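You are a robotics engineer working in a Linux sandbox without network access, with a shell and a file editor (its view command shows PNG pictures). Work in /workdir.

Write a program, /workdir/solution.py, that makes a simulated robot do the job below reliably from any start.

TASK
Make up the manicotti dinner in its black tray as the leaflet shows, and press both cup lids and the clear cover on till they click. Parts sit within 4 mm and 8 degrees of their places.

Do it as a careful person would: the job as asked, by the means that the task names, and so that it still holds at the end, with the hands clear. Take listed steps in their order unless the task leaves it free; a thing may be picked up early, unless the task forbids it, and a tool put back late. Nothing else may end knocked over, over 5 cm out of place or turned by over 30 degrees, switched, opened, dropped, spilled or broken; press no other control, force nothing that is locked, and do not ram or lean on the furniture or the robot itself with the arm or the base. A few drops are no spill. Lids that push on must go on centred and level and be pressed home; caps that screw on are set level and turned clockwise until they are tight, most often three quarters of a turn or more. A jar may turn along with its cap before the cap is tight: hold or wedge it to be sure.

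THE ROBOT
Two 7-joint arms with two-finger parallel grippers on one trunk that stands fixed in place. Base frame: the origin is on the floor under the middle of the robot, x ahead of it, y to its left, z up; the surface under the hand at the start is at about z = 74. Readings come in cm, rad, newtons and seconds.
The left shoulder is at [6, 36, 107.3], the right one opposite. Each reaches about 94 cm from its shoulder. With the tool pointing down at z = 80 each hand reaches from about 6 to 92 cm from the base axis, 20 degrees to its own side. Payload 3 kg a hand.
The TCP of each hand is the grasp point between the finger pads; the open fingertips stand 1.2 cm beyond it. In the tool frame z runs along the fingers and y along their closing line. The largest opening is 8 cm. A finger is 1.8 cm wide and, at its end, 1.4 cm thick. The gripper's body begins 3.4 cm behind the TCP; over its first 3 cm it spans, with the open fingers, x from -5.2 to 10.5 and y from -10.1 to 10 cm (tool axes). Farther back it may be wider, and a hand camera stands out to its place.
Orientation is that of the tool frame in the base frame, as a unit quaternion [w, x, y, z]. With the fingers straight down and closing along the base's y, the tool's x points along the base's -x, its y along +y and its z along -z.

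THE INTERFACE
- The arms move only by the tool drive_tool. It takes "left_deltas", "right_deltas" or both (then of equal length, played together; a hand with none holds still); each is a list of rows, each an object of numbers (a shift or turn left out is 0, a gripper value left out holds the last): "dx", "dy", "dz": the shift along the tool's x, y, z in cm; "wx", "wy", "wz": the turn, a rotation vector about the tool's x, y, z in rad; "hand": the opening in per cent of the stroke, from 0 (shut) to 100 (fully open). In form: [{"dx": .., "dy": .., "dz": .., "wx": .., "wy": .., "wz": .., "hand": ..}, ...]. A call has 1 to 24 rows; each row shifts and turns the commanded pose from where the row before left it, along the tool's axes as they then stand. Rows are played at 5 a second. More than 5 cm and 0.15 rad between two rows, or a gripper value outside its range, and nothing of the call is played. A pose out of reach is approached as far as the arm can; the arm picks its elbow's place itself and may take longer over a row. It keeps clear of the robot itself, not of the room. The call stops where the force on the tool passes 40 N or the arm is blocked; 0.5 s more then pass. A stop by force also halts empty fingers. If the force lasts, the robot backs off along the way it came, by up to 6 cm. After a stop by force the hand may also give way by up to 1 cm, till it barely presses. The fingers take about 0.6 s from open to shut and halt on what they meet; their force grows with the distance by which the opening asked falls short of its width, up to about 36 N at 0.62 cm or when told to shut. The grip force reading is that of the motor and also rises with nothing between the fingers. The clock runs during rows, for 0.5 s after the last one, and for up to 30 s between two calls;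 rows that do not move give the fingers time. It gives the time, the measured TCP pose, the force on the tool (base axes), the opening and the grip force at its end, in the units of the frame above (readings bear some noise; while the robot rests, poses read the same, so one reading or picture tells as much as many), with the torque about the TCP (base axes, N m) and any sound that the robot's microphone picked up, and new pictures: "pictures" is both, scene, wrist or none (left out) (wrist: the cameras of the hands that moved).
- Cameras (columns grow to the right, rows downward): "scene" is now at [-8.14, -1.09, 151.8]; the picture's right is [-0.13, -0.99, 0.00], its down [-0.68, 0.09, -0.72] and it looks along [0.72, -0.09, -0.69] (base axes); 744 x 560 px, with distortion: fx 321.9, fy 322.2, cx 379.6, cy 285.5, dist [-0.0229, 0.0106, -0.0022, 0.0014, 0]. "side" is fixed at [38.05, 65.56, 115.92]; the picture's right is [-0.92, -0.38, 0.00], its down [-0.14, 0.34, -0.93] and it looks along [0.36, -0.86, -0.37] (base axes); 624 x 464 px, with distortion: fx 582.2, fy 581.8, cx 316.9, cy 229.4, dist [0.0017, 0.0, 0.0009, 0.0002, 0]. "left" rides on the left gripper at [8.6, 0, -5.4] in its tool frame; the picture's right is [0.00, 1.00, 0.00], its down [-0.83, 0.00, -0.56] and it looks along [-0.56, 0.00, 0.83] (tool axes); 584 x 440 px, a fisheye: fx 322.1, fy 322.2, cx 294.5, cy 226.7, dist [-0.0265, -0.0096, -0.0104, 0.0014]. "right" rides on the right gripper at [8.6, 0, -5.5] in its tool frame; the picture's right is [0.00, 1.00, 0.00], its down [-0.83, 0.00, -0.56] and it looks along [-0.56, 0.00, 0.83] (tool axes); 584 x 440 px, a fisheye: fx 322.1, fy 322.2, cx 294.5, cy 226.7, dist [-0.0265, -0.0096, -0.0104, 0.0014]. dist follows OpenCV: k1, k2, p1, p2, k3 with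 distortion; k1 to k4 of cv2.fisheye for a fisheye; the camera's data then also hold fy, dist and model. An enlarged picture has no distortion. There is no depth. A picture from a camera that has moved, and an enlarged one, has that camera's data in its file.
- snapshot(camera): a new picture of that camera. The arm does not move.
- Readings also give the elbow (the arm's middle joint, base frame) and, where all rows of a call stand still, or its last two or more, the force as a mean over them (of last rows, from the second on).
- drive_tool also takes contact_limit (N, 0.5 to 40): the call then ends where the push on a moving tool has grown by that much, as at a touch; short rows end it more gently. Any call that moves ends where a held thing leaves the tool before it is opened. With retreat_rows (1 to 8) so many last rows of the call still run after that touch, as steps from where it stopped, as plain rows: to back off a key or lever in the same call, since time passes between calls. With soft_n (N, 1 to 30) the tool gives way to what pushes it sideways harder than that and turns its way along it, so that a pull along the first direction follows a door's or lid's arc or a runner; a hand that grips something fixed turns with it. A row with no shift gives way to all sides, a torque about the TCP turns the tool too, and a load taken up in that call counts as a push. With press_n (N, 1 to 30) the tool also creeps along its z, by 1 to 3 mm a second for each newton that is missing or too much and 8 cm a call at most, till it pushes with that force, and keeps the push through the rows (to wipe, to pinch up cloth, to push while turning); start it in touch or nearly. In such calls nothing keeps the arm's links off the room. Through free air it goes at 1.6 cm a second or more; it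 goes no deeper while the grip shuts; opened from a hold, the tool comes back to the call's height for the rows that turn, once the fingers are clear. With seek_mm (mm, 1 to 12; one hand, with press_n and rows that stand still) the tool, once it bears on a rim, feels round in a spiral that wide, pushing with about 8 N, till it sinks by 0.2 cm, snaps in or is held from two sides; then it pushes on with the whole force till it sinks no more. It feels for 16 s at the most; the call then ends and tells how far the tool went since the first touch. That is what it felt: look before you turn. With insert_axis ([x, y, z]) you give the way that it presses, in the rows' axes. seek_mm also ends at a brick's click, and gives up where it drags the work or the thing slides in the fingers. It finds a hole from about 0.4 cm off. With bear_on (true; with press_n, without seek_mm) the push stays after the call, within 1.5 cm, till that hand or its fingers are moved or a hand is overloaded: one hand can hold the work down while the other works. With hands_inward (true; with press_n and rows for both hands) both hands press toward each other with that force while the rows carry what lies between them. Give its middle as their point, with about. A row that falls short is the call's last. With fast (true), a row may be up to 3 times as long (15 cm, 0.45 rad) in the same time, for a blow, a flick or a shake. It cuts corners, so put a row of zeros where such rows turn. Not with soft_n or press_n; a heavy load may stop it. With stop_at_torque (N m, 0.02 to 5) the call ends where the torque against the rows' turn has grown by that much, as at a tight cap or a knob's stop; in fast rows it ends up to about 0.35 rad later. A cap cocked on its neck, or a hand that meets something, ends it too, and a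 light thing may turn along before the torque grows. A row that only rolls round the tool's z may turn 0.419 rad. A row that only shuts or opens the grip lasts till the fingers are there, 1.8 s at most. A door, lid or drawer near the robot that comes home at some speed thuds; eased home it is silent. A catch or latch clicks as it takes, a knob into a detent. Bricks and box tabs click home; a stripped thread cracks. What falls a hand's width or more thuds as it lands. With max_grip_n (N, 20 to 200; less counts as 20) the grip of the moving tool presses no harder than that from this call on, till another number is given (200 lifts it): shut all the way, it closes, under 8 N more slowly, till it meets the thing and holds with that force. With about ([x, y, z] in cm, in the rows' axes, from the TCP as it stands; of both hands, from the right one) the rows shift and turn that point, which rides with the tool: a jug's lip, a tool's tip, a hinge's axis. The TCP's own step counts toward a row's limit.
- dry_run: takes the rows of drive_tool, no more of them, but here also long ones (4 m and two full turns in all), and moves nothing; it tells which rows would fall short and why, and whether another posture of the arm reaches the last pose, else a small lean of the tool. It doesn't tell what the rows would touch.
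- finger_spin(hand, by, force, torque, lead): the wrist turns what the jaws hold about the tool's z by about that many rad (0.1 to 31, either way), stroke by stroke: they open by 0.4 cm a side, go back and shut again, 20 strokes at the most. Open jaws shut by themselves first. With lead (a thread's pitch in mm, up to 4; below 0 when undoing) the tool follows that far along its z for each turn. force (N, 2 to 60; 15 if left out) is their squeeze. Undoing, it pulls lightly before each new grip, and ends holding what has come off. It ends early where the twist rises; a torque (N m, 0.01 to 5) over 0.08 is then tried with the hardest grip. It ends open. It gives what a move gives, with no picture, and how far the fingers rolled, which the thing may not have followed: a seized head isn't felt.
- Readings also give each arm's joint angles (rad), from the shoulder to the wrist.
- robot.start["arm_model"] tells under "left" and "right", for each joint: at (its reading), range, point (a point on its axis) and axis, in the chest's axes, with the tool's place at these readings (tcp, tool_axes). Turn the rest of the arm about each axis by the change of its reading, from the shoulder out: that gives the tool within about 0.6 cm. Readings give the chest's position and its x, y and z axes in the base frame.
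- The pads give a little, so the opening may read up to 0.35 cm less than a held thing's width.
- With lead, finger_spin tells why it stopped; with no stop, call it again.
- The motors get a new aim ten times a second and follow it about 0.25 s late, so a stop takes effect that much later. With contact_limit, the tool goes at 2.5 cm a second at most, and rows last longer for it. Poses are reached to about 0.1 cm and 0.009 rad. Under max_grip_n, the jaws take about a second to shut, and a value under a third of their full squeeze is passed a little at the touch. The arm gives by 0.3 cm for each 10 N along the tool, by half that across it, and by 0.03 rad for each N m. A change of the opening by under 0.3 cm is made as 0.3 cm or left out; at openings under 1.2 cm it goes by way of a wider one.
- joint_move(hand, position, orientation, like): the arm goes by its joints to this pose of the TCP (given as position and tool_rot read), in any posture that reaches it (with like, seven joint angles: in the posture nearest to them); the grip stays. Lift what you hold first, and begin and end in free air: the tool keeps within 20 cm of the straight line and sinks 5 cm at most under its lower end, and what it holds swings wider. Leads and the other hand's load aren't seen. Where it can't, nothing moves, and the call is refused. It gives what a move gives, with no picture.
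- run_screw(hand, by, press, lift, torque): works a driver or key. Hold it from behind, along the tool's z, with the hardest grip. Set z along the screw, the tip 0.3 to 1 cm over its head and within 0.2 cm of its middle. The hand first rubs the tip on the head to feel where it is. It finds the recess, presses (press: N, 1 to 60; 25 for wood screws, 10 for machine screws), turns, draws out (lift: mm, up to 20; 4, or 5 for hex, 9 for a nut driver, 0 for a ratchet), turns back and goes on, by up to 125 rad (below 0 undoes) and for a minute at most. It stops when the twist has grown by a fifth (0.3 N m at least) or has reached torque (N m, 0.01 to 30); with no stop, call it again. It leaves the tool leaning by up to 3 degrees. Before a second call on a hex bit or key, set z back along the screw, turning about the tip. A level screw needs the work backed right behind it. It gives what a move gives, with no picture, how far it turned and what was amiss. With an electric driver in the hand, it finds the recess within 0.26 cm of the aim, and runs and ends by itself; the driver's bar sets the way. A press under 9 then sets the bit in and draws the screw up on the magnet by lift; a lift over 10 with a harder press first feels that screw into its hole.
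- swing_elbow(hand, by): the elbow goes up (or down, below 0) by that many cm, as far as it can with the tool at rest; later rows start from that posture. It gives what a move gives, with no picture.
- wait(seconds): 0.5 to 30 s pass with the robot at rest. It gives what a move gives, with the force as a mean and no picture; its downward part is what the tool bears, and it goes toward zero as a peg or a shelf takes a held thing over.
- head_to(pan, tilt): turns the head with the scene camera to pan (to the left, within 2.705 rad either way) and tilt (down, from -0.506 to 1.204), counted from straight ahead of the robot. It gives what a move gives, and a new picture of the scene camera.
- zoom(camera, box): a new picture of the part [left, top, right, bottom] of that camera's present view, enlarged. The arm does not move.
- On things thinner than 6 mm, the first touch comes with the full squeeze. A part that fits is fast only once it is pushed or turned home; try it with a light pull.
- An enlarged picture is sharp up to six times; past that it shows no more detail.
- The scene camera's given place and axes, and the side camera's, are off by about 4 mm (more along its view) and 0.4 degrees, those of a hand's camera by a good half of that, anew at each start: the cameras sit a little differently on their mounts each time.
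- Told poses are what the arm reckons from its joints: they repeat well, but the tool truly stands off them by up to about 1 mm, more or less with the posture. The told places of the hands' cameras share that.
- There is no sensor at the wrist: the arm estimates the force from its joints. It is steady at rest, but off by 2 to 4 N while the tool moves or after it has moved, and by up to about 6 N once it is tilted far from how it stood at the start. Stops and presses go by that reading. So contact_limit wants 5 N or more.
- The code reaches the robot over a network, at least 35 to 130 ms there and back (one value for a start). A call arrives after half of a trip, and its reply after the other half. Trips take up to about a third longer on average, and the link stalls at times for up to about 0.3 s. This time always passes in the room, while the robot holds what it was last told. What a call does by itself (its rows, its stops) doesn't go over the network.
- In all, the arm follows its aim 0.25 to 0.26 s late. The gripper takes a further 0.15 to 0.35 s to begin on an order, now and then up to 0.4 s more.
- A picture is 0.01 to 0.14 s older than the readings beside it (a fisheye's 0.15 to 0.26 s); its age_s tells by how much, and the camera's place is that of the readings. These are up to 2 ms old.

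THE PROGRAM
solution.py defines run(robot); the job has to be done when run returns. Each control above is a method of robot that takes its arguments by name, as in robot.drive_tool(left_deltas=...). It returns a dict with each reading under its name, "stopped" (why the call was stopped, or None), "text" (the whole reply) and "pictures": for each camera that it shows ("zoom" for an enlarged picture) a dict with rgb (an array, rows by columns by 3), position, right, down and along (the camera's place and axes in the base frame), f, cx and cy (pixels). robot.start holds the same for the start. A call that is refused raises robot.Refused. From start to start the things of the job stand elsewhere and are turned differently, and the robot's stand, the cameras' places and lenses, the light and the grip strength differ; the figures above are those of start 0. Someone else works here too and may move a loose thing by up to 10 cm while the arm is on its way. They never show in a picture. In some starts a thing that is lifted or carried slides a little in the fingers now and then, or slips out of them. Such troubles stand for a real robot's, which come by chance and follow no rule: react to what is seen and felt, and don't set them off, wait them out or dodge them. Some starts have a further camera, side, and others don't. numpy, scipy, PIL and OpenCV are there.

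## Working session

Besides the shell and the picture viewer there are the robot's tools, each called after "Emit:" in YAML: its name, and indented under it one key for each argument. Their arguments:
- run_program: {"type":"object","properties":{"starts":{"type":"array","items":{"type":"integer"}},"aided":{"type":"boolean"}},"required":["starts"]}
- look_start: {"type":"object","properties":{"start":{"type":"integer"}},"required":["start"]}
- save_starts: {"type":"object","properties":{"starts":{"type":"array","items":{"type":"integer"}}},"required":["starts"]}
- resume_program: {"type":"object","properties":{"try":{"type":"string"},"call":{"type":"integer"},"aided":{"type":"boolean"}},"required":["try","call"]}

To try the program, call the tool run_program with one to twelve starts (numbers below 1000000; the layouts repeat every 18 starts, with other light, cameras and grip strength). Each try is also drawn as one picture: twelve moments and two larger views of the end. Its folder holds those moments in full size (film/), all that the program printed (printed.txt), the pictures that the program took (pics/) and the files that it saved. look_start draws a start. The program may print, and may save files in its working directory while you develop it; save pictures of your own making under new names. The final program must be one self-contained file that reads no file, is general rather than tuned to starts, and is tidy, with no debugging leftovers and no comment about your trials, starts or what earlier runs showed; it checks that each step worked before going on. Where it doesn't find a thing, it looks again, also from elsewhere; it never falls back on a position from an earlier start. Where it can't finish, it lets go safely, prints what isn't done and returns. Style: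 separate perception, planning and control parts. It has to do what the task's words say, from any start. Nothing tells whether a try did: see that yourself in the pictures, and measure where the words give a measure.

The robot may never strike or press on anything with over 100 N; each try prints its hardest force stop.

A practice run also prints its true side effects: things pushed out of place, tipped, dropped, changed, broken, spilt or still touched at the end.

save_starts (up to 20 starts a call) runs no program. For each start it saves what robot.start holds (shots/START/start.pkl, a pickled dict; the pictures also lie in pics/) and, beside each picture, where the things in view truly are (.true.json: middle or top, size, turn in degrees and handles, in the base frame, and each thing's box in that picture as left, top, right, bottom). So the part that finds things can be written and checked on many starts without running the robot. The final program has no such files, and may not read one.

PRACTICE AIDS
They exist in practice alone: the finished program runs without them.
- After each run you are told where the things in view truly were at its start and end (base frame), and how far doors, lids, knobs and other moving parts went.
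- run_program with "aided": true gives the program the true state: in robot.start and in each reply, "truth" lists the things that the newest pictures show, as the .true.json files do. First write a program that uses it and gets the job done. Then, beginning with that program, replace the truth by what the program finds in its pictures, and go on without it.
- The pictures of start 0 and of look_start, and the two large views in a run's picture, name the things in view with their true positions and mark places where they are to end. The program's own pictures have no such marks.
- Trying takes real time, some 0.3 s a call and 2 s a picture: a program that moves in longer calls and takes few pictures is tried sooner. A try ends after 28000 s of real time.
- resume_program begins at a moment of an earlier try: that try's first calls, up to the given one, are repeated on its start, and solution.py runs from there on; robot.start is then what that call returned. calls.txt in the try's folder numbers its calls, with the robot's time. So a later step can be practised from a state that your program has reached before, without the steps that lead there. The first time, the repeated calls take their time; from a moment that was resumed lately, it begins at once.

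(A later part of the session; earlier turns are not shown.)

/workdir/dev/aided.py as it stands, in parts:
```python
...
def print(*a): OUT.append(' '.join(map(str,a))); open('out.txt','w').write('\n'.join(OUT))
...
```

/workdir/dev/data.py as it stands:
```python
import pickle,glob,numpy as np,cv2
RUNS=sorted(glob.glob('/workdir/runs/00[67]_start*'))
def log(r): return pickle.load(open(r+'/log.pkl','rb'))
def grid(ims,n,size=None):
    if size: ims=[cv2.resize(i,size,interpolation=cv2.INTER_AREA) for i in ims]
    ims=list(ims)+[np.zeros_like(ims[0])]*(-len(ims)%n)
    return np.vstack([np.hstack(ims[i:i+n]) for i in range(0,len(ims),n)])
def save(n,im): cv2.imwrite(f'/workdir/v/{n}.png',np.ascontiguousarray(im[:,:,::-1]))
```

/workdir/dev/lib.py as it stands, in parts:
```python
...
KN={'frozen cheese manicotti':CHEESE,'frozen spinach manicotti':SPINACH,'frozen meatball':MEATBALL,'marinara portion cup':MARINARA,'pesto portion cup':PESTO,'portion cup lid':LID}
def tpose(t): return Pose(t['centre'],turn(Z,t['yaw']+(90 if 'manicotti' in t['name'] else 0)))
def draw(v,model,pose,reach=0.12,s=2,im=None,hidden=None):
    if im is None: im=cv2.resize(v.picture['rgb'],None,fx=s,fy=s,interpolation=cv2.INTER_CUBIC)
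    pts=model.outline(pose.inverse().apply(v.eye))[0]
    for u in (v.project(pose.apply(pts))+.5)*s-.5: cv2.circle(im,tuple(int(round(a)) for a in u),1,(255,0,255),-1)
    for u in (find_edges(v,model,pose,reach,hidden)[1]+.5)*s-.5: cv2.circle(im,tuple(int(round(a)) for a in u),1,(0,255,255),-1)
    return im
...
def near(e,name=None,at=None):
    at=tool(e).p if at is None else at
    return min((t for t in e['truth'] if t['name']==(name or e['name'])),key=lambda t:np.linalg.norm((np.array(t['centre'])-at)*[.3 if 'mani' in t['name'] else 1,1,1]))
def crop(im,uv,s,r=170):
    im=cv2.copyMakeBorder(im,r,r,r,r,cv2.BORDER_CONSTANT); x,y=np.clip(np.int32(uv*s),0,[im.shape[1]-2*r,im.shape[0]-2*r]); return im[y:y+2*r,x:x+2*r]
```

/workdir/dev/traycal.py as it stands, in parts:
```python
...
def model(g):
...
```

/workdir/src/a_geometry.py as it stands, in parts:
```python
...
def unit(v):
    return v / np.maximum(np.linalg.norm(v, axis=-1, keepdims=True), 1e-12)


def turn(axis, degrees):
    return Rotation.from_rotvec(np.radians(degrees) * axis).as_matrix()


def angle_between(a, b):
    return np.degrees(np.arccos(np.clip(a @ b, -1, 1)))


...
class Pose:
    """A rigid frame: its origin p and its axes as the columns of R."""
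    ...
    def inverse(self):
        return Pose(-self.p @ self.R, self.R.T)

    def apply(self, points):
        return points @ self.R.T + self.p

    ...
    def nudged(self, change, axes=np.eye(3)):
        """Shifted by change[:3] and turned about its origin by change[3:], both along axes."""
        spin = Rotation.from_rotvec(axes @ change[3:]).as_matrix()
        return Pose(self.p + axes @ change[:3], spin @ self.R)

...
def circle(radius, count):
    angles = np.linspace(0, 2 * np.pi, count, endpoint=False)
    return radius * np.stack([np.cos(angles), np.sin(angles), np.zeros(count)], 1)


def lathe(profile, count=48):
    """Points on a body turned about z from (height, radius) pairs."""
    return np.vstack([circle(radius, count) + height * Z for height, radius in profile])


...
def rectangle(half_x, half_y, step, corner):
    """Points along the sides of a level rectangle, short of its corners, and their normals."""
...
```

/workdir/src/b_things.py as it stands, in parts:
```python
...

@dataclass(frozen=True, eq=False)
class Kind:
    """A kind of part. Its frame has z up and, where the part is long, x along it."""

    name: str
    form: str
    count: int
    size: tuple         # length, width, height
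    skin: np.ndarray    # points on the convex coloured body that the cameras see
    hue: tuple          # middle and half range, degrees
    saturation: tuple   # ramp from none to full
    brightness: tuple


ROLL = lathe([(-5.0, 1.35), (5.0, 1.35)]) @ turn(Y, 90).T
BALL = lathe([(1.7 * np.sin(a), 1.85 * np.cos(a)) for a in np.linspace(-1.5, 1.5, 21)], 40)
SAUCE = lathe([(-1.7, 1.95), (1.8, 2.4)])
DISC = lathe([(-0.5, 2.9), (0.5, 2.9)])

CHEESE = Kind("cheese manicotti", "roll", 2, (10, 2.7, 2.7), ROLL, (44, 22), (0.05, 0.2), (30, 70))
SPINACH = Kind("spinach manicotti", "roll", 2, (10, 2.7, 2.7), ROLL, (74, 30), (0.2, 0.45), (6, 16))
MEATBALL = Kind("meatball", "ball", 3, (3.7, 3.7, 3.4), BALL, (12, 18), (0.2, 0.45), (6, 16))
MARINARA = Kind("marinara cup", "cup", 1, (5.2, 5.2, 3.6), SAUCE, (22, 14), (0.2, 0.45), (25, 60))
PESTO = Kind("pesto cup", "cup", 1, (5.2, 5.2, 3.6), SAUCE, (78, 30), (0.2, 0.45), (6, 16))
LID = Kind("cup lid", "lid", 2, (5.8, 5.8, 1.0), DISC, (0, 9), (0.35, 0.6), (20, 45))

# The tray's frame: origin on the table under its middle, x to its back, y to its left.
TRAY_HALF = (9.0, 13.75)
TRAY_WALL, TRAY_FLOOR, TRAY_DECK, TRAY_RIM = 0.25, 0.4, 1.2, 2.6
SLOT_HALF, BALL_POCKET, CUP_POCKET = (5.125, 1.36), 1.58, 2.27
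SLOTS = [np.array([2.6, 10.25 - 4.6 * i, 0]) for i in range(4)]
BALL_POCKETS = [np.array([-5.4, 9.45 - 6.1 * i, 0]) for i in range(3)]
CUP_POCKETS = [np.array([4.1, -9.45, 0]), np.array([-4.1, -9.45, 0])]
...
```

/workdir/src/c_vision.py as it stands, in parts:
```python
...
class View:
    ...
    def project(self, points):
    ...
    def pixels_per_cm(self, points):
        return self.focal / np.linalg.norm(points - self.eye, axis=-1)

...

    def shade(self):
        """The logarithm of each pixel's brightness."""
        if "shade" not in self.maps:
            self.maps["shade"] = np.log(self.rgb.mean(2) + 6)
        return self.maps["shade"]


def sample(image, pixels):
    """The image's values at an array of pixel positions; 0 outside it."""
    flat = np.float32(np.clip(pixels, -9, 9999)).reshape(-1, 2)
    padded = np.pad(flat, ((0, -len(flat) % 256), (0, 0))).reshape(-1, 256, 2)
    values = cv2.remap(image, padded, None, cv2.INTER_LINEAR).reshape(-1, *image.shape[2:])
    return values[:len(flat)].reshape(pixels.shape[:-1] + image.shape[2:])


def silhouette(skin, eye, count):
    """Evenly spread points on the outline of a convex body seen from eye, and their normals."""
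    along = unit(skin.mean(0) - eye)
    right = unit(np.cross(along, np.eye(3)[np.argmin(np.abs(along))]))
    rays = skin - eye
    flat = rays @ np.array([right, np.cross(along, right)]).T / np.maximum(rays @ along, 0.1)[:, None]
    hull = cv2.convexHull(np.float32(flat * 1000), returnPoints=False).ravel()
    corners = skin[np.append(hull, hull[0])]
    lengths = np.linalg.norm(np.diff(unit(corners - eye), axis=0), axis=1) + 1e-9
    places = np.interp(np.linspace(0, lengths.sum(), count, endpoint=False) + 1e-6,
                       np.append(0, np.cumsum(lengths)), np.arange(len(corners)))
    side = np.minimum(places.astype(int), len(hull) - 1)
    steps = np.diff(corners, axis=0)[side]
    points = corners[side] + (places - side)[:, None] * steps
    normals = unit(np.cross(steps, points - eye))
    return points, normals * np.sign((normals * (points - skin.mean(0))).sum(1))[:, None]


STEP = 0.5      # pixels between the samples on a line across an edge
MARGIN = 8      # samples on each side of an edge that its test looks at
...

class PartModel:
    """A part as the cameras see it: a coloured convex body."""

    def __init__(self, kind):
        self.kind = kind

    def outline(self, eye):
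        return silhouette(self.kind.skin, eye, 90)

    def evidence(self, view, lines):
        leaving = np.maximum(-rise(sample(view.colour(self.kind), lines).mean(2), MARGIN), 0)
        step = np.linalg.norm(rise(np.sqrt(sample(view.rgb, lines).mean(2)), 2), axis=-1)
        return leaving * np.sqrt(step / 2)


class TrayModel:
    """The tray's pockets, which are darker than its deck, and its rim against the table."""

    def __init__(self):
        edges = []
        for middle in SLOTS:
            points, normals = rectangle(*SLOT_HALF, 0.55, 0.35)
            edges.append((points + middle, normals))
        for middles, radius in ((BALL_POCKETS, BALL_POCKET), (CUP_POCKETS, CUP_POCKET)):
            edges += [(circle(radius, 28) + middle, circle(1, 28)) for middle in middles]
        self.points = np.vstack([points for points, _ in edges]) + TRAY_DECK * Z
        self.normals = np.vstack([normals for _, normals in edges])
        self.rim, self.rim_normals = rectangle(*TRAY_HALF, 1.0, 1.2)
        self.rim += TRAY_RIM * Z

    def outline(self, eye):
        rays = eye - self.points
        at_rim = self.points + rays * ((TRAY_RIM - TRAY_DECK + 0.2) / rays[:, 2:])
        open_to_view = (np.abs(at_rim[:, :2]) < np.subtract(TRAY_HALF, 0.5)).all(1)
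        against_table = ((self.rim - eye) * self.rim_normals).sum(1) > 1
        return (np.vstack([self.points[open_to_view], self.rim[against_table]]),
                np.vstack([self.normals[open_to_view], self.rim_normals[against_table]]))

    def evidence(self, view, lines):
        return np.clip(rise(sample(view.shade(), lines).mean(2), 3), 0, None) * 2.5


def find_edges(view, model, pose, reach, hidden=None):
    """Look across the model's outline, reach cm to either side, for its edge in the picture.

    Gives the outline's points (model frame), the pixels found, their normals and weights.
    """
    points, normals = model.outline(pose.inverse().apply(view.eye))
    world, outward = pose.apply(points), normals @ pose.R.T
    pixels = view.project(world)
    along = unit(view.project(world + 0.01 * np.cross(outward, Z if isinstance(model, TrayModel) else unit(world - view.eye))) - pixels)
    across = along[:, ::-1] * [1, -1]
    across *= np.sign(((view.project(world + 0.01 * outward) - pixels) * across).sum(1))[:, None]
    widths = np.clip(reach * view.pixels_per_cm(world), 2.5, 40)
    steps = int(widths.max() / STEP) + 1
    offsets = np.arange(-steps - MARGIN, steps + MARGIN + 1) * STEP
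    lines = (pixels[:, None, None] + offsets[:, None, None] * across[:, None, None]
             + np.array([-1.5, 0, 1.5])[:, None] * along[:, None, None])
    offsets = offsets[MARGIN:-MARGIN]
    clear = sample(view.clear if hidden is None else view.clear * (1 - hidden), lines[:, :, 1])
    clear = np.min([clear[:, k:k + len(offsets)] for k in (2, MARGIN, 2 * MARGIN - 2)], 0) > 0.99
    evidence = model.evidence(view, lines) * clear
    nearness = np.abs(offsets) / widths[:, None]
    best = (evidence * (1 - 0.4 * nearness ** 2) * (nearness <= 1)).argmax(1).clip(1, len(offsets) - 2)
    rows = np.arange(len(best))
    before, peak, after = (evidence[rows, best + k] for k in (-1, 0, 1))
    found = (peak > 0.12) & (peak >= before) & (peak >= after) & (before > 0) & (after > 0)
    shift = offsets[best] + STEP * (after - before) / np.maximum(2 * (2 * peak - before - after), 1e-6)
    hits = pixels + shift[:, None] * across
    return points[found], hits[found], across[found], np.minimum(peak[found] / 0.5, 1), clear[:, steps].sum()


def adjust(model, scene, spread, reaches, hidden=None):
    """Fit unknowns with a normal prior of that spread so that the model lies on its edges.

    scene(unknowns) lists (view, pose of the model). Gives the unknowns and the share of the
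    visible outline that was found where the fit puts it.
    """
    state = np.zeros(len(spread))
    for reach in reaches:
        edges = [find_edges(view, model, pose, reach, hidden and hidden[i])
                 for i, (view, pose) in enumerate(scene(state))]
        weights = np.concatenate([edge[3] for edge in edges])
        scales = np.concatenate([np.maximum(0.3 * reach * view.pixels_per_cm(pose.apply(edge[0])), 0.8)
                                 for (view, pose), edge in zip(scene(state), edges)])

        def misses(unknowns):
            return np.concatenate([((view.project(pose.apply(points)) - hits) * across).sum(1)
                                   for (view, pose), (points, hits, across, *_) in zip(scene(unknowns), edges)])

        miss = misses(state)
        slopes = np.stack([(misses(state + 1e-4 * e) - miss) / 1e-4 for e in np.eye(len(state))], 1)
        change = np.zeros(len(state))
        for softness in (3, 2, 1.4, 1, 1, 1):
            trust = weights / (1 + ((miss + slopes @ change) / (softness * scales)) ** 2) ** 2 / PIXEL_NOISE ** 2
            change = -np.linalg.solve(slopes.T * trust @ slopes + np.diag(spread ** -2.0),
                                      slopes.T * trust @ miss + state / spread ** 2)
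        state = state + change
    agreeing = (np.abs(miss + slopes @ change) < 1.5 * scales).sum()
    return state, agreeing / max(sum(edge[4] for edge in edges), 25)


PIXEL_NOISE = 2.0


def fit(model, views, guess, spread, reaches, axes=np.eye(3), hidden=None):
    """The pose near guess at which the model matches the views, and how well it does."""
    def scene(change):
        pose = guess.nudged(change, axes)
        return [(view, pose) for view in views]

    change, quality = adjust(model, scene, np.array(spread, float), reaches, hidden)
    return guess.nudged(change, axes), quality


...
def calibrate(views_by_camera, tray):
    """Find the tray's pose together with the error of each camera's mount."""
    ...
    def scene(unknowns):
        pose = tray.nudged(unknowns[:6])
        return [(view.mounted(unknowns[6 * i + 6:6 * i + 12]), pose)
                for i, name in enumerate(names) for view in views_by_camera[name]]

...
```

View /workdir/v/b.png

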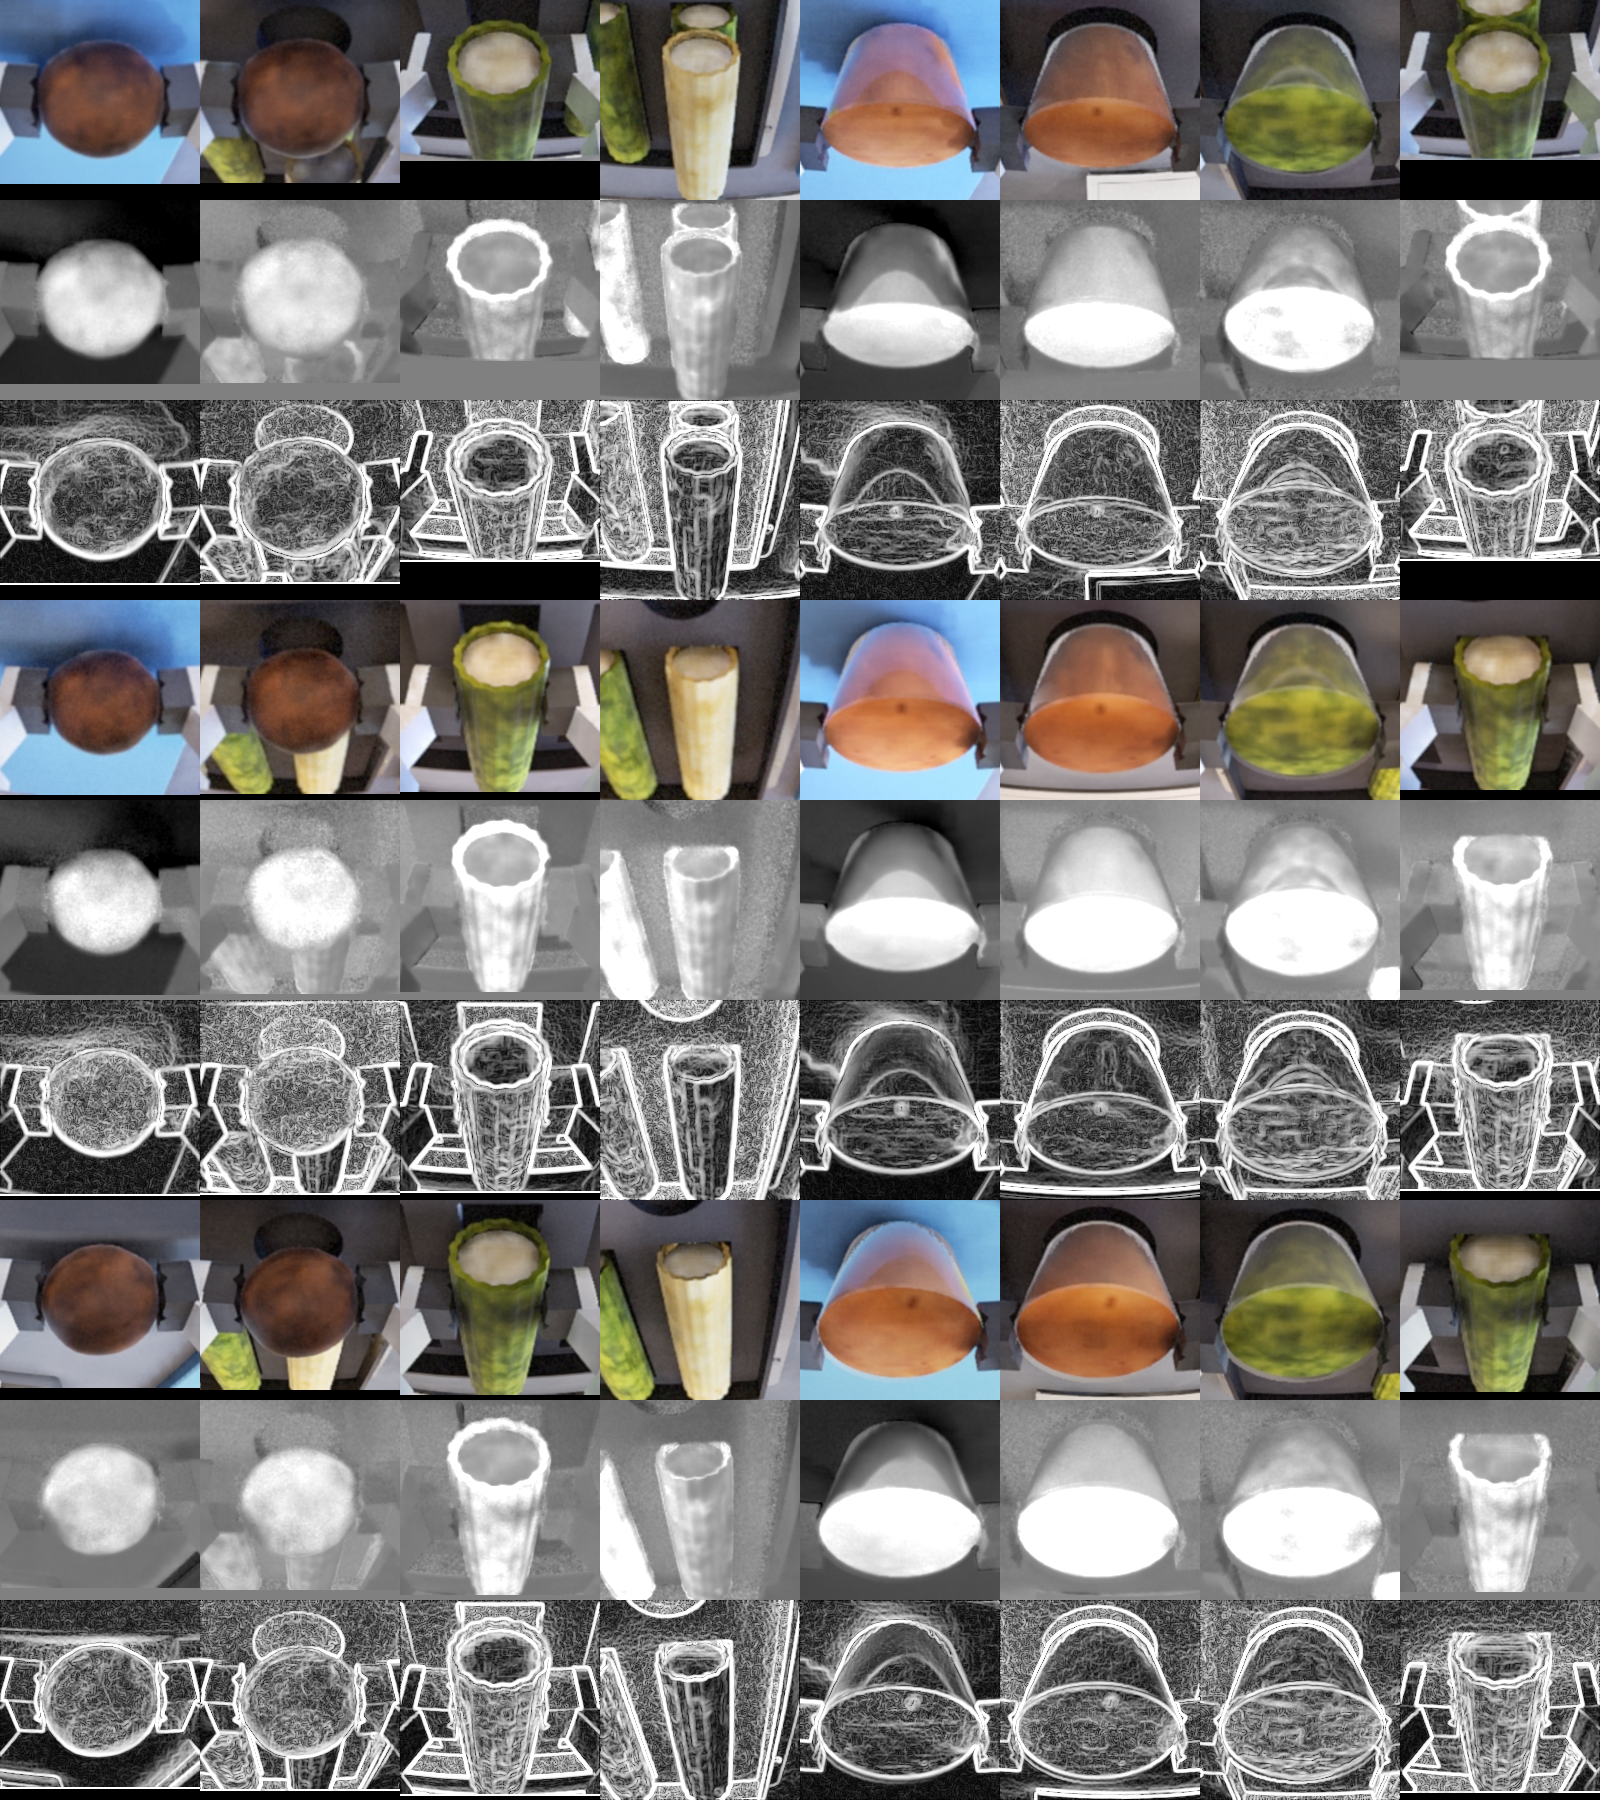

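```bash
cd /workdir && python - <<'E'
import re
s=open('src/b_things.py').read()
a=s.index('@dataclass'); b=s.index("# The tray's frame")
s=s[:a]+'''@dataclass(frozen=True, eq=False)
class Kind:
    """A kind of part. Its frame has z up and, where the part is long, x along it."""

    name: str
    form: str
    count: int
    size: tuple         # length, width, height
    skin: np.ndarray    # points on its convex surface
    tone: tuple         # weights of log red, green and blue that set it off from its surroundings
    hue: tuple          # middle and half range, degrees
    saturation: tuple   # ramp from none to full
    brightness: tuple


ROLL_RADIUS, FILLING_RADIUS = 1.31, 1.05
SAUCE_RADIUS, SAUCE_TOP = 2.42, 1.75
ROLL = lathe([(-5.0, ROLL_RADIUS), (5.0, ROLL_RADIUS)]) @ turn(Y, 90).T
BALL = lathe([(1.65 * np.sin(a), 1.76 * np.cos(a)) for a in np.linspace(-1.5, 1.5, 21)], 40)
CUP = lathe([(-1.8, 2.05), (1.8, 2.6)])
DISC = lathe([(-0.5, 2.9), (0.5, 2.9)])

CHEESE = Kind("cheese manicotti", "roll", 2, (10, 2.7, 2.7), ROLL, (0.7, 0.5, -1), (44, 18), (0.08, 0.25), (50, 110))
SPINACH = Kind("spinach manicotti", "roll", 2, (10, 2.7, 2.7), ROLL, (0.3, 0.7, -1), (74, 24), (0.2, 0.45), (6, 16))
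MEATBALL = Kind("meatball", "ball", 3, (3.7, 3.7, 3.4), BALL, (1.3, -1, -0.3), (12, 16), (0.15, 0.4), (6, 16))
MARINARA = Kind("marinara cup", "cup", 1, (5.2, 5.2, 3.6), CUP, (1, 0, -1), (24, 11), (0.35, 0.55), (50, 110))
PESTO = Kind("pesto cup", "cup", 1, (5.2, 5.2, 3.6), CUP, (0.3, 0.7, -1), (74, 24), (0.3, 0.55), (10, 30))
LID = Kind("cup lid", "lid", 2, (5.8, 5.8, 1.0), DISC, (1, -0.7, -0.3), (0, 8), (0.4, 0.6), (40, 90))

'''+s[b:]
open('src/b_things.py','w').write(s)

s=open('src/c_vision.py').read()
a=s.index('    def shade(self)'); b=s.index('def sample(')
s=s[:a]+'''    def tone(self, weights):
        """A weighted sum of the logarithms of red, green and blue."""
        if weights not in self.maps:
            self.maps[weights] = np.log(self.rgb + 10) @ np.float32(weights)
        return self.maps[weights]

    def behind(self, bodies):
        """The same view with the pixels of these convex bodies (arrays of points) left out."""
        view = copy.copy(self)
        view.clear = self.clear.copy()
        for body in bodies:
            if (unit(body - self.eye) @ self.axes[2]).min() > 0.1:
                points, normals, _ = silhouette(body, self.eye, 40)
                cv2.fillPoly(view.clear, [np.int32(self.project(points + 0.1 * normals).round())], 0)
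        return view


'''+s[b:]
s=s.replace('''seen from eye, and their normals."""''','''seen from eye; their normals, tangents."""''')
s=s.replace('''    return points, normals * np.sign((normals * (points - skin.mean(0))).sum(1))[:, None]
''','''    return points, normals * np.sign((normals * (points - skin.mean(0))).sum(1))[:, None], unit(steps)


def ring(frame, radius, count, facing=1):
    """Points on a circle round the frame's z, their normals (inward if facing is -1), tangents."""
    normals = circle(1, count) @ frame.R.T
    return frame.p + radius * normals, facing * normals, np.cross(frame.R[:, 2], normals)


def joined(*outlines):
    return tuple(np.vstack(arrays) for arrays in zip(*outlines))


def those(outline, chosen):
    return tuple(array[chosen] for array in outline)


def level_outline(pose, points, normals):
    """An outline from points and normals in the frame of pose, its tangents level in that frame."""
    return pose.apply(points), normals @ pose.R.T, np.cross(Z, normals) @ pose.R.T
''')
a=s.index('STEP = 0.5'); b=s.index('def adjust(')
s=s[:a]+'''class PartModel:
    """The edges of a part across which its tone falls; those under floor (a height) are hidden."""

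    def __init__(self, kind, floor=0.0):
        self.kind, self.tone, self.floor = kind, kind.tone, floor

    def outline(self, pose, eye):
        if self.kind.form == "cup":
            outline = ring(pose @ Pose(SAUCE_TOP * Z), SAUCE_RADIUS, 80)
        else:
            outline = silhouette(pose.apply(self.kind.skin), eye, 90)
        seen_from = pose.inverse().apply(eye)
        if self.kind.form == "roll" and abs(seen_from[0]) - 5 > 0.4 * np.hypot(*seen_from[1:]):
            end = pose @ Pose(5 * np.sign(seen_from[0]) * X, turn(Y, 90))
            filling = ring(end, FILLING_RADIUS, 36, -1)
            outline = joined(outline, those(filling, filling[1] @ unit(eye - end.p) < 0))
        return those(outline, outline[0][:, 2] > self.floor)


class TrayModel:
    """The tray's pockets, which are darker than its deck, and its rim against the table."""

    tone = (-0.7, -0.7, -0.7)

    def __init__(self):
        edges = []
        for middle in SLOTS:
            points, normals = rectangle(*SLOT_HALF, 0.55, 0.35)
            edges.append((points + middle, normals))
        for middles, radius in ((BALL_POCKETS, BALL_POCKET), (CUP_POCKETS, CUP_POCKET)):
            edges += [(circle(radius, 28) + middle, circle(1, 28)) for middle in middles]
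        self.points, self.normals = joined(*edges)
        self.points += TRAY_DECK * Z
        self.rim, self.rim_normals = rectangle(*TRAY_HALF, 1.0, 1.2)
        self.rim += TRAY_RIM * Z

    def outline(self, pose, eye):
        eye = pose.inverse().apply(eye)
        rays = eye - self.points
        at_rim = self.points + rays * ((TRAY_RIM - TRAY_DECK + 0.2) / rays[:, 2:])
        open_to_view = (np.abs(at_rim[:, :2]) < np.subtract(TRAY_HALF, 0.5)).all(1)
        against_table = ((self.rim - eye) * self.rim_normals).sum(1) > 1
        return level_outline(pose, *joined(those((self.points, self.normals), open_to_view),
                                           those((self.rim, self.rim_normals), against_table)))


STEP = 0.5          # pixels between the samples on a line across an edge
SPAN = 4            # samples on each side of an edge that its test looks at
PIXEL_NOISE = 2.0


def find_edges(view, model, pose, reach):
    """Look across the model's outline, reach cm to either side, for a fall of its tone.

    Gives the outline's points (model frame), the pixels found, their normals, their weights,
    and how many points of the outline were in view.
    """
    points, normals, tangents = model.outline(pose, view.eye)
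    pixels = view.project(points)
    along = unit(view.project(points + 0.01 * tangents) - pixels)
    across = along[:, ::-1] * [1, -1]
    across *= np.sign(((view.project(points + 0.01 * normals) - pixels) * across).sum(1))[:, None]
    widths = np.clip(reach * view.pixels_per_cm(points), 2.5, 40)
    steps = int(widths.max(initial=2.5) / STEP) + 1
    offsets = np.arange(-steps - SPAN, steps + SPAN + 1) * STEP
    lines = (pixels[:, None, None] + offsets[:, None, None] * across[:, None, None]
             + np.array([-1.5, 0, 1.5])[:, None] * along[:, None, None])
    profiles = np.lib.stride_tricks.sliding_window_view(
        sample(view.tone(model.tone), lines).mean(2), 2 * SPAN + 1, axis=1)
    clear = np.lib.stride_tricks.sliding_window_view(
        sample(view.clear, lines[:, :, 1]), 2 * SPAN + 1, axis=1).min(2) > 0.99
    fall = np.maximum(profiles[..., :SPAN].mean(2) - profiles[..., -SPAN:].mean(2), 0) * clear
    offsets = offsets[SPAN:-SPAN]
    nearness = np.abs(offsets) / widths[:, None]
    peaks = (fall >= np.roll(fall, 1, 1)) & (fall >= np.roll(fall, -1, 1)) & (nearness <= 1)
    best = (np.sqrt(fall) * (1 - 0.4 * nearness ** 2) * peaks).argmax(1).clip(1, len(offsets) - 2)
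    rows = np.arange(len(best))
    before, peak, after = (fall[rows, best + k] for k in (-1, 0, 1))
    found = peaks[rows, best] & (peak > 0.06) & (before > 0) & (after > 0)
    shift = offsets[best] + STEP * (after - before) / np.maximum(2 * (2 * peak - before - after), 1e-6)
    hits = pixels + shift[:, None] * across
    return (pose.inverse().apply(points[found]), hits[found], across[found],
            np.minimum(peak[found] / 0.3, 1), clear[:, steps].sum())


'''+s[b:]
s=s.replace('''spread, reaches, hidden=None):''','''spread, reaches):''').replace('''reach, hidden and hidden[i])
                 for i, (view, pose) in enumerate(scene(state))]''','''reach) for view, pose in scene(state)]''').replace('''PIXEL_NOISE = 2.0


def fit''','def fit').replace(', hidden=None):','):').replace('reaches, hidden)','reaches)')
s=s.replace('''    flat = np.float32(np.clip(pixels, -9, 9999)).reshape(-1, 2)
    padded = np.pad(flat, ((0, -len(flat) % 256), (0, 0)))''','''    flat = np.float32(np.clip(pixels, -9, 9999)).reshape(-1, 2)
    padded = np.pad(flat, ((0, 256 - len(flat) % 256), (0, 0)))''')
open('src/c_vision.py','w').write(s)
s=open('dev/lib.py').read()
s=s.replace("pts=model.outline(pose.inverse().apply(v.eye))[0]","pts=model.outline(pose,v.eye)[0]").replace("v.project(pose.apply(pts))","v.project(pts)").replace("reach,hidden)","reach)")
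open('dev/lib.py','w').write(s)
E
cat > /tmp/cal.py <<'E'
exec(open('dev/lib.py').read())
M={}
for r in RUNS:
    L=log(r); V={h:[view(e) for e in L if e['tag']=='cal' and e['hand']==h] for h in('left','right')}
    tray,m,q=calibrate(V,Pose([77.8,-14.2,74])); M[r]=(tray,m); print('%.2f'%q,end=' ')
pickle.dump({r:(t.p,t.R,m) for r,(t,m) in M.items()},open('dev/mounts.pkl','wb'))
E
python /tmp/cal.py
cat > /tmp/ev.py <<'E'
exec(open('dev/lib.py').read())
from collections import defaultdict
rng=np.random.default_rng(0); E=defaultdict(list); ims=defaultdict(list); bad=[]
for r in RUNS:
    L=log(r); tray,m=MOUNT[r]
    for i,e in enumerate(L):
        if e['tag'] not in('look1','look2','gripped','held','placed') or e['name'] not in KN: continue
        k=KN[e['name']]; t=near(e); P=tpose(t); v=view(e,m)
        if t['tilt']>1 and k.form!='roll': continue
        others=[tpose(o).apply(KN[o['name']].skin) for o in e['truth'] if o is not t and o['name'] in KN and np.linalg.norm(o['centre']-v.eye)<np.linalg.norm(P.p-v.eye)]
        v=v.behind(others); md=PartModel(k,75.3 if P.p[2]<76.3 and k.form!='lid' and P.p[1]<0 else 0)
        g=P.nudged(rng.normal(size=6)*[.2,.2,0,0,0,.03])
        f,q=fit(md,[v],g,[1,1,.03,.002,.002,.2 if k.form=='roll' else 1e-4],(0.7,0.4,0.2,0.12))
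        f2,q2=fit(md,[v],f,[1,1,1,.1,.1,.2 if k.form=='roll' else 1e-4],(0.4,0.2,0.12))
        tl=angle_between(f2.R[:,2],Z) if k.form!='roll' else np.degrees(np.arcsin(f2.R[2,0]))
        E[k.name,e['tag']].append([*(f.p-P.p)[:2],(f.yaw-P.yaw+90)%180-90 if k.form=='roll' else 0,*(f2.p-P.p)[[0,2]],tl,q])
        bad.append((np.linalg.norm(f.p-P.p),crop(draw(v,md,f),v.project(f.p-(2*X if k.form=='roll' else 0)),2,190)))
for k in sorted(E):
    a=np.array(E[k]); print('%-9s %-8s'%(k[0][:9],k[1]),len(a),'mean',a.mean(0).round(2),'sd',a.std(0)[:6].round(2),'max',abs(a[:,:3]).max(0).round(2),'minq %.2f'%a[:,6].min())
bad.sort(key=lambda b:-b[0]); print([round(b[0],2) for b in bad[:18]])
save('b',grid([b[1] for b in bad[:18]],6,(300,300)))
E
time python /tmp/ev.py
```

```text
0.86 0.84 0.87 0.95 0.86 0.92 0.80 0.87 0.84 0.90 0.80 0.88 0.87 0.89 
Still running in the background as job /tmp/bash_jobs.1000/e4d7830e127b (pid 2481).
```

View /workdir/v/b.png

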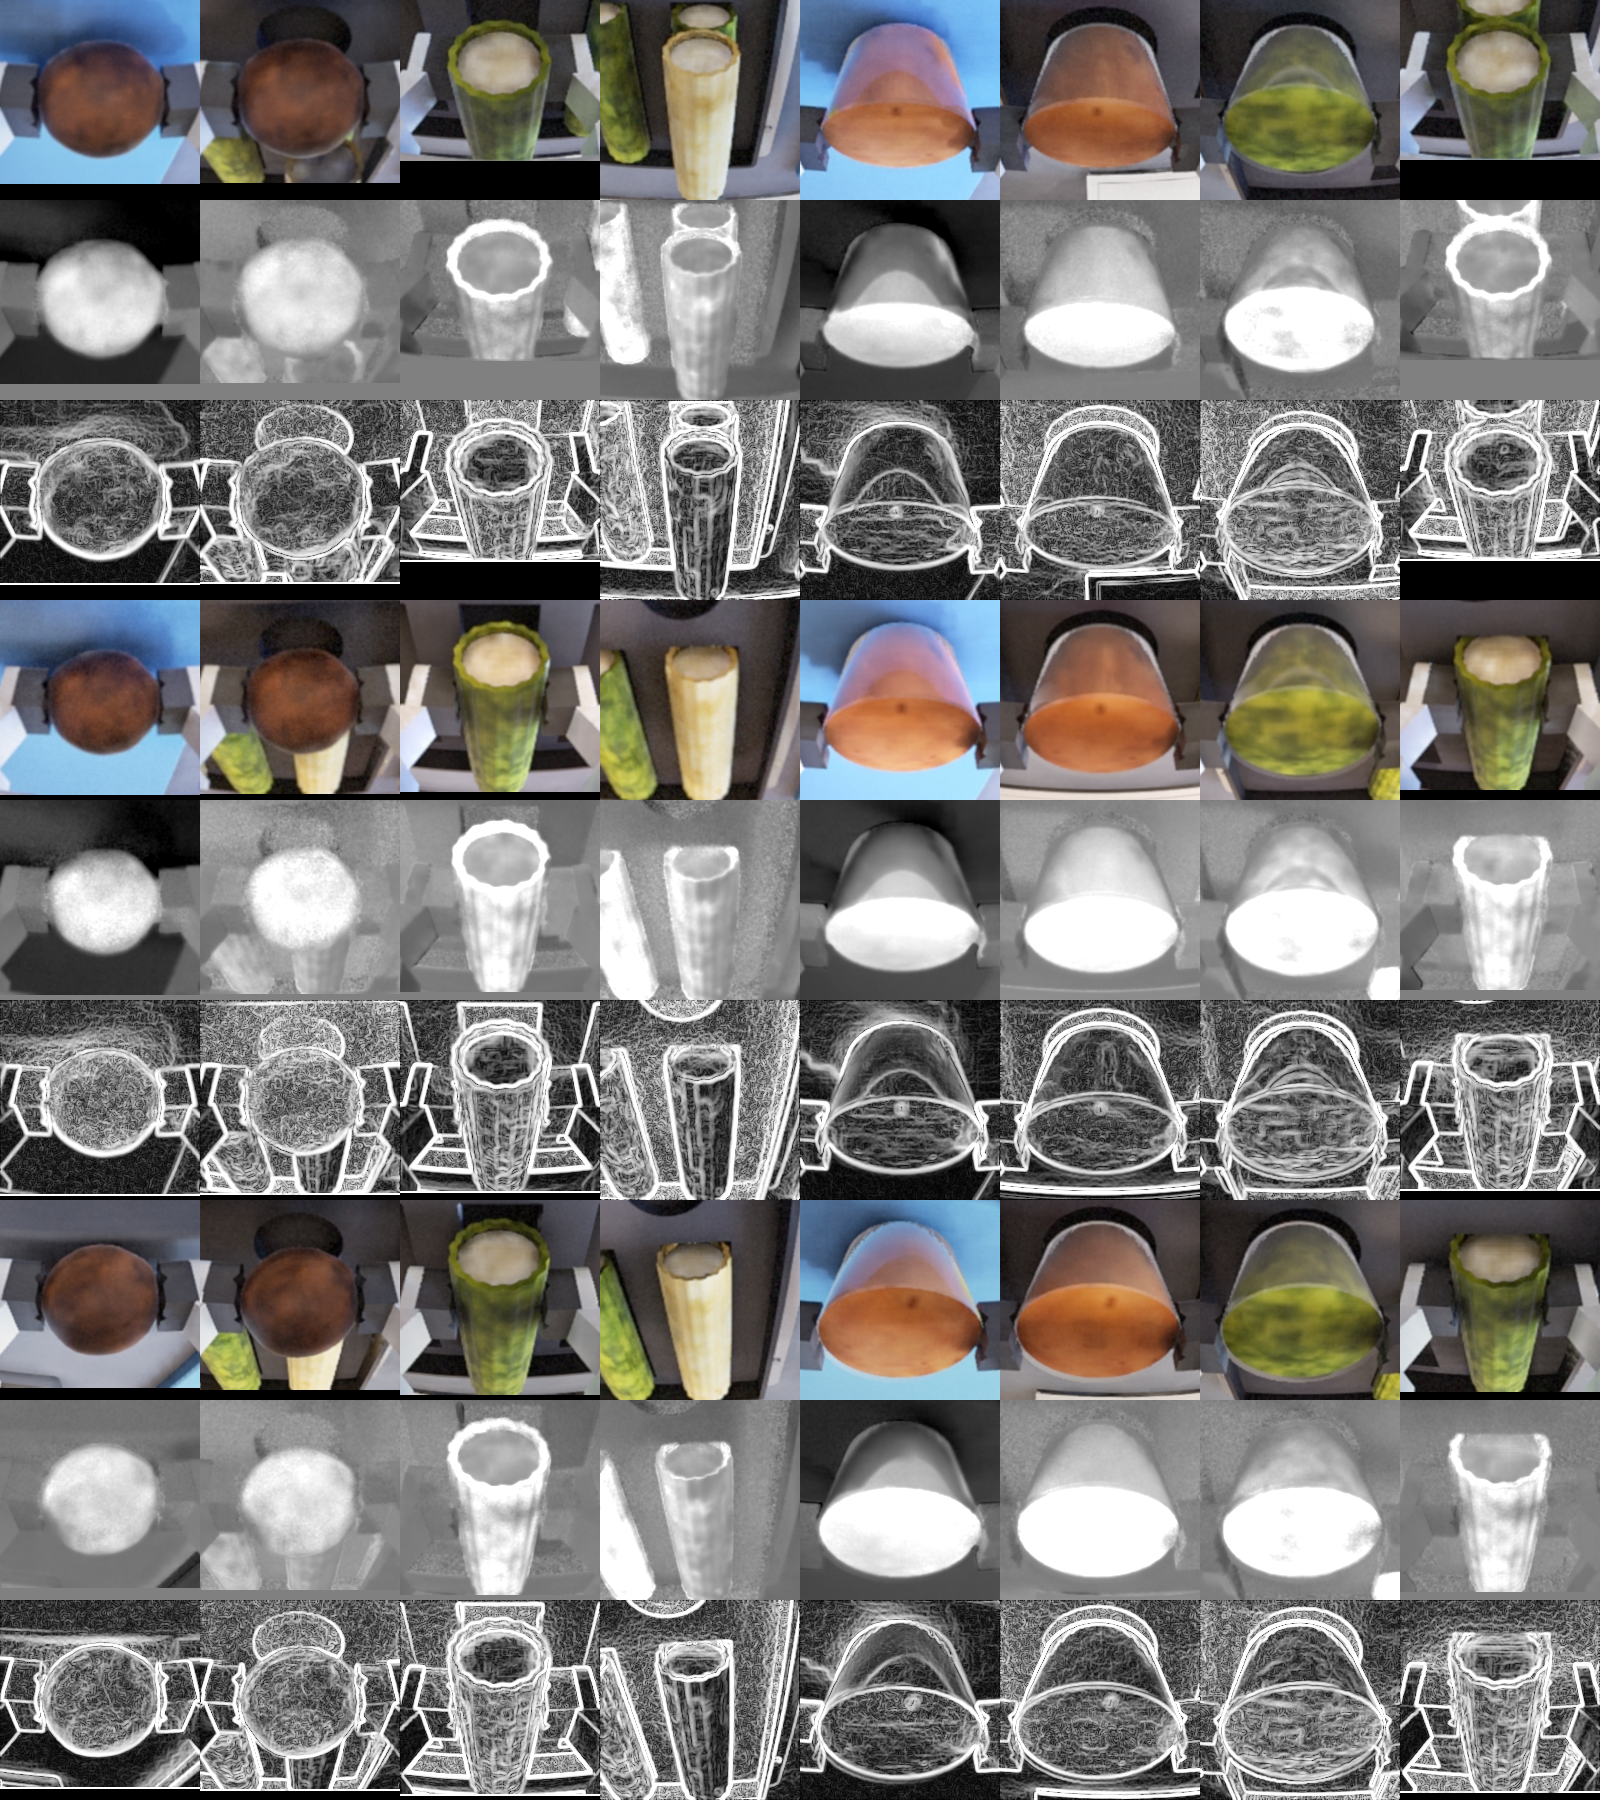

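```bash
kill -- -$(cat /tmp/bash_jobs.1000/e4d7830e127b/pid); sleep 2; free -m; cd /workdir; sed -i 's/2,190)))/2,190).copy())); bad.sort(key=lambda b:-b[0]); del bad[18:]/' /tmp/ev.py; export OPENBLAS_NUM_THREADS=1; time timeout 300 python /tmp/ev.py
```

```text
               total        used        free      shared  buff/cache   available
Mem:            3984         300        3785          13          46        3684
Swap:              0           0           0
cheese ma gripped  79 mean [-0.1  -0.04 -0.36 -0.52  0.4  -0.36  0.48] sd [0.13 0.08 0.77 0.11 0.15 0.79] max [0.36 0.26 1.68] minq 0.34
cheese ma held     76 mean [-0.11 -0.06 -0.8  -0.56  0.42 -0.6   0.44] sd [0.1  0.07 0.85 0.11 0.13 0.96] max [0.36 0.21 3.22] minq 0.28
cheese ma look1    79 mean [ 0.02 -0.05 -0.38 -0.6   0.73 -1.56  0.44] sd [0.18 0.23 2.03 0.33 0.39 2.11] max [ 0.66  0.52 12.28] minq 0.19
cheese ma look2    79 mean [ 0.03 -0.1  -0.34 -0.62  0.77 -0.65  0.44] sd [0.2  0.13 1.52 0.23 0.21 1.87] max [ 0.97  0.37 12.15] minq 0.27
cheese ma placed   76 mean [-0.04 -0.13 -0.15 -0.73  0.78 -0.37  0.44] sd [0.19 0.1  1.75 0.19 0.23 1.9 ] max [ 0.98  0.35 14.24] minq 0.21
cup lid   gripped  33 mean [ 0.01  0.03  0.   -0.07  0.08  0.88  0.87] sd [0.1  0.07 0.   0.08 0.06 0.42] max [0.23 0.19 0.  ] minq 0.68
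cup lid   held     28 mean [-0.05  0.    0.   -0.2   0.11  2.55  0.68] sd [0.12 0.08 0.   0.1  0.12 0.9 ] max [0.49 0.17 0.  ] minq 0.41
cup lid   look1    33 mean [-0.01 -0.01  0.   -0.1   0.13  2.54  0.81] sd [0.14 0.12 0.   0.14 0.15 0.52] max [0.44 0.36 0.  ] minq 0.60
cup lid   look2    33 mean [ 0.02  0.03  0.   -0.05  0.1   1.17  0.81] sd [0.09 0.11 0.   0.07 0.11 0.57] max [0.27 0.32 0.  ] minq 0.41
cup lid   placed   28 mean [-0.02 -0.05  0.   -0.26  0.38  2.19  0.68] sd [0.09 0.11 0.   0.08 0.1  0.45] max [0.28 0.22 0.  ] minq 0.50
marinara  gripped  21 mean [-0.07 -0.03  0.    0.18 -0.15  0.65  0.76] sd [0.15 0.1  0.   0.18 0.08 0.37] max [0.5  0.26 0.  ] minq 0.38
marinara  held     21 mean [-0.07 -0.    0.    0.14 -0.15  0.78  0.75] sd [0.18 0.08 0.   0.22 0.09 0.35] max [0.61 0.2  0.  ] minq 0.39
marinara  look1    22 mean [-0.12  0.01  0.   -0.37  0.42  1.32  0.54] sd [0.13 0.12 0.   0.11 0.12 0.49] max [0.47 0.23 0.  ] minq 0.41
marinara  look2    22 mean [-0.11 -0.05  0.   -0.33  0.31  0.91  0.55] sd [0.14 0.1  0.   0.14 0.15 0.47] max [0.43 0.37 0.  ] minq 0.00
marinara  placed   21 mean [-0.22 -0.02  0.   -0.44  0.42  1.56  0.45] sd [0.09 0.11 0.   0.13 0.16 0.81] max [0.47 0.22 0.  ] minq 0.35
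meatball  gripped  45 mean [ 0.04  0.04  0.   -0.07  0.07  1.46  0.71] sd [0.16 0.07 0.   0.17 0.1  0.87] max [0.53 0.19 0.  ] minq 0.43
meatball  held     38 mean [ 0.05  0.02  0.    0.06 -0.01  0.9   0.7 ] sd [0.14 0.06 0.   0.17 0.1  0.61] max [0.44 0.18 0.  ] minq 0.49
meatball  look1    49 mean [0.11 0.05 0.   0.05 0.1  0.82 0.83] sd [0.14 0.11 0.   0.21 0.28 0.49] max [0.42 0.27 0.  ] minq 0.52
meatball  look2    49 mean [ 0.1   0.05  0.   -0.02  0.13  1.61  0.74] sd [0.14 0.1  0.   0.11 0.13 0.85] max [0.33 0.25 0.  ] minq 0.44
meatball  placed   17 mean [-0.07  0.03  0.   -0.09  0.02  0.55  0.76] sd [0.12 0.06 0.   0.13 0.13 0.25] max [0.32 0.17 0.  ] minq 0.66
pesto cup gripped  13 mean [-0.06 -0.01  0.    0.13 -0.18  0.43  0.67] sd [0.11 0.08 0.   0.18 0.08 0.23] max [0.32 0.13 0.  ] minq 0.41
pesto cup held     12 mean [-0.08  0.02  0.    0.05 -0.11  0.55  0.91] sd [0.13 0.07 0.   0.2  0.09 0.27] max [0.38 0.17 0.  ] minq 0.75
pesto cup look1    14 mean [-0.09  0.04  0.   -0.27  0.27  0.59  0.8 ] sd [0.12 0.09 0.   0.09 0.09 0.25] max [0.28 0.16 0.  ] minq 0.56
pesto cup look2    14 mean [-0.2   0.02  0.   -0.36  0.19  0.64  0.72] sd [0.13 0.2  0.   0.12 0.12 0.24] max [0.51 0.73 0.  ] minq 0.07
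pesto cup placed   13 mean [-0.21  0.02  0.   -0.51  0.46  0.89  0.45] sd [0.1  0.09 0.   0.13 0.1  0.64] max [0.43 0.18 0.  ] minq 0.33
spinach m gripped  88 mean [ 0.12  0.03  0.26 -0.37  0.31 -1.32  0.63] sd [0.18 0.13 1.45 0.11 0.14 0.71] max [0.45 0.47 7.01] minq 0.32
spinach m held     49 mean [-0.09  0.02  0.13 -0.47  0.23 -1.68  0.6 ] sd [0.1  0.08 0.67 0.11 0.1  0.8 ] max [0.33 0.3  2.7 ] minq 0.40
spinach m look1    89 mean [ 0.15 -0.03 -0.29 -0.04  0.26 -0.18  0.7 ] sd [0.15 0.1  0.86 0.31 0.26 1.63] max [0.59 0.26 2.27] minq 0.51
spinach m look2    89 mean [ 0.16  0.03  0.09 -0.3   0.44 -1.46  0.58] sd [0.14 0.12 0.72 0.2  0.19 0.73] max [0.45 0.5  1.82] minq 0.36
spinach m placed   49 mean [ 0.09  0.05 -0.14 -0.4   0.44 -1.52  0.61] sd [0.13 0.11 0.8  0.15 0.15 0.6 ] max [0.41 0.29 1.65] minq 0.46
[np.float64(0.99), np.float64(0.99), np.float64(0.91), np.float64(0.89), np.float64(0.68), np.float64(0.66), np.float64(0.61), np.float64(0.6), np.float64(0.59), np.float64(0.58), np.float64(0.58), np.float64(0.57), np.float64(0.55), np.float64(0.54), np.float64(0.53), np.float64(0.52), np.float64(0.51), np.float64(0.51)]
real	0m39.900s
user	0m35.029s
sys	0m2.806s
```

```bash
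cd /workdir && cat > /tmp/a.py <<'E'
exec(open('dev/lib.py').read())
ims=[]
for r in [RUNS[i] for i in (3,6,9)]:
    L=log(r); tray,m=MOUNT[r]
    for n,tag in (('cheese','look2'),('cheese','held'),('spinach','look2'),('marinara','look2'),('pesto','placed')):
        e=[e for e in L if e['tag']==tag and n in e['name']][0]; v=view(e,m); k=KN[e['name']]; P=tpose(near(e)); md=PartModel(k)
        f,q=fit(md,[v],P,[1,1,.03,.002,.002,.2 if k.form=='roll' else 1e-4],(0.3,0.2,0.12))
        uv=v.project(f.p-(3*X if k.form=='roll' else -Z))
        ims.append(crop(draw(v,md,f,0.25,s=3),uv,3,200).copy())
save('b',grid(ims,5))
E
python /tmp/a.py
```

```text
(no output)
```

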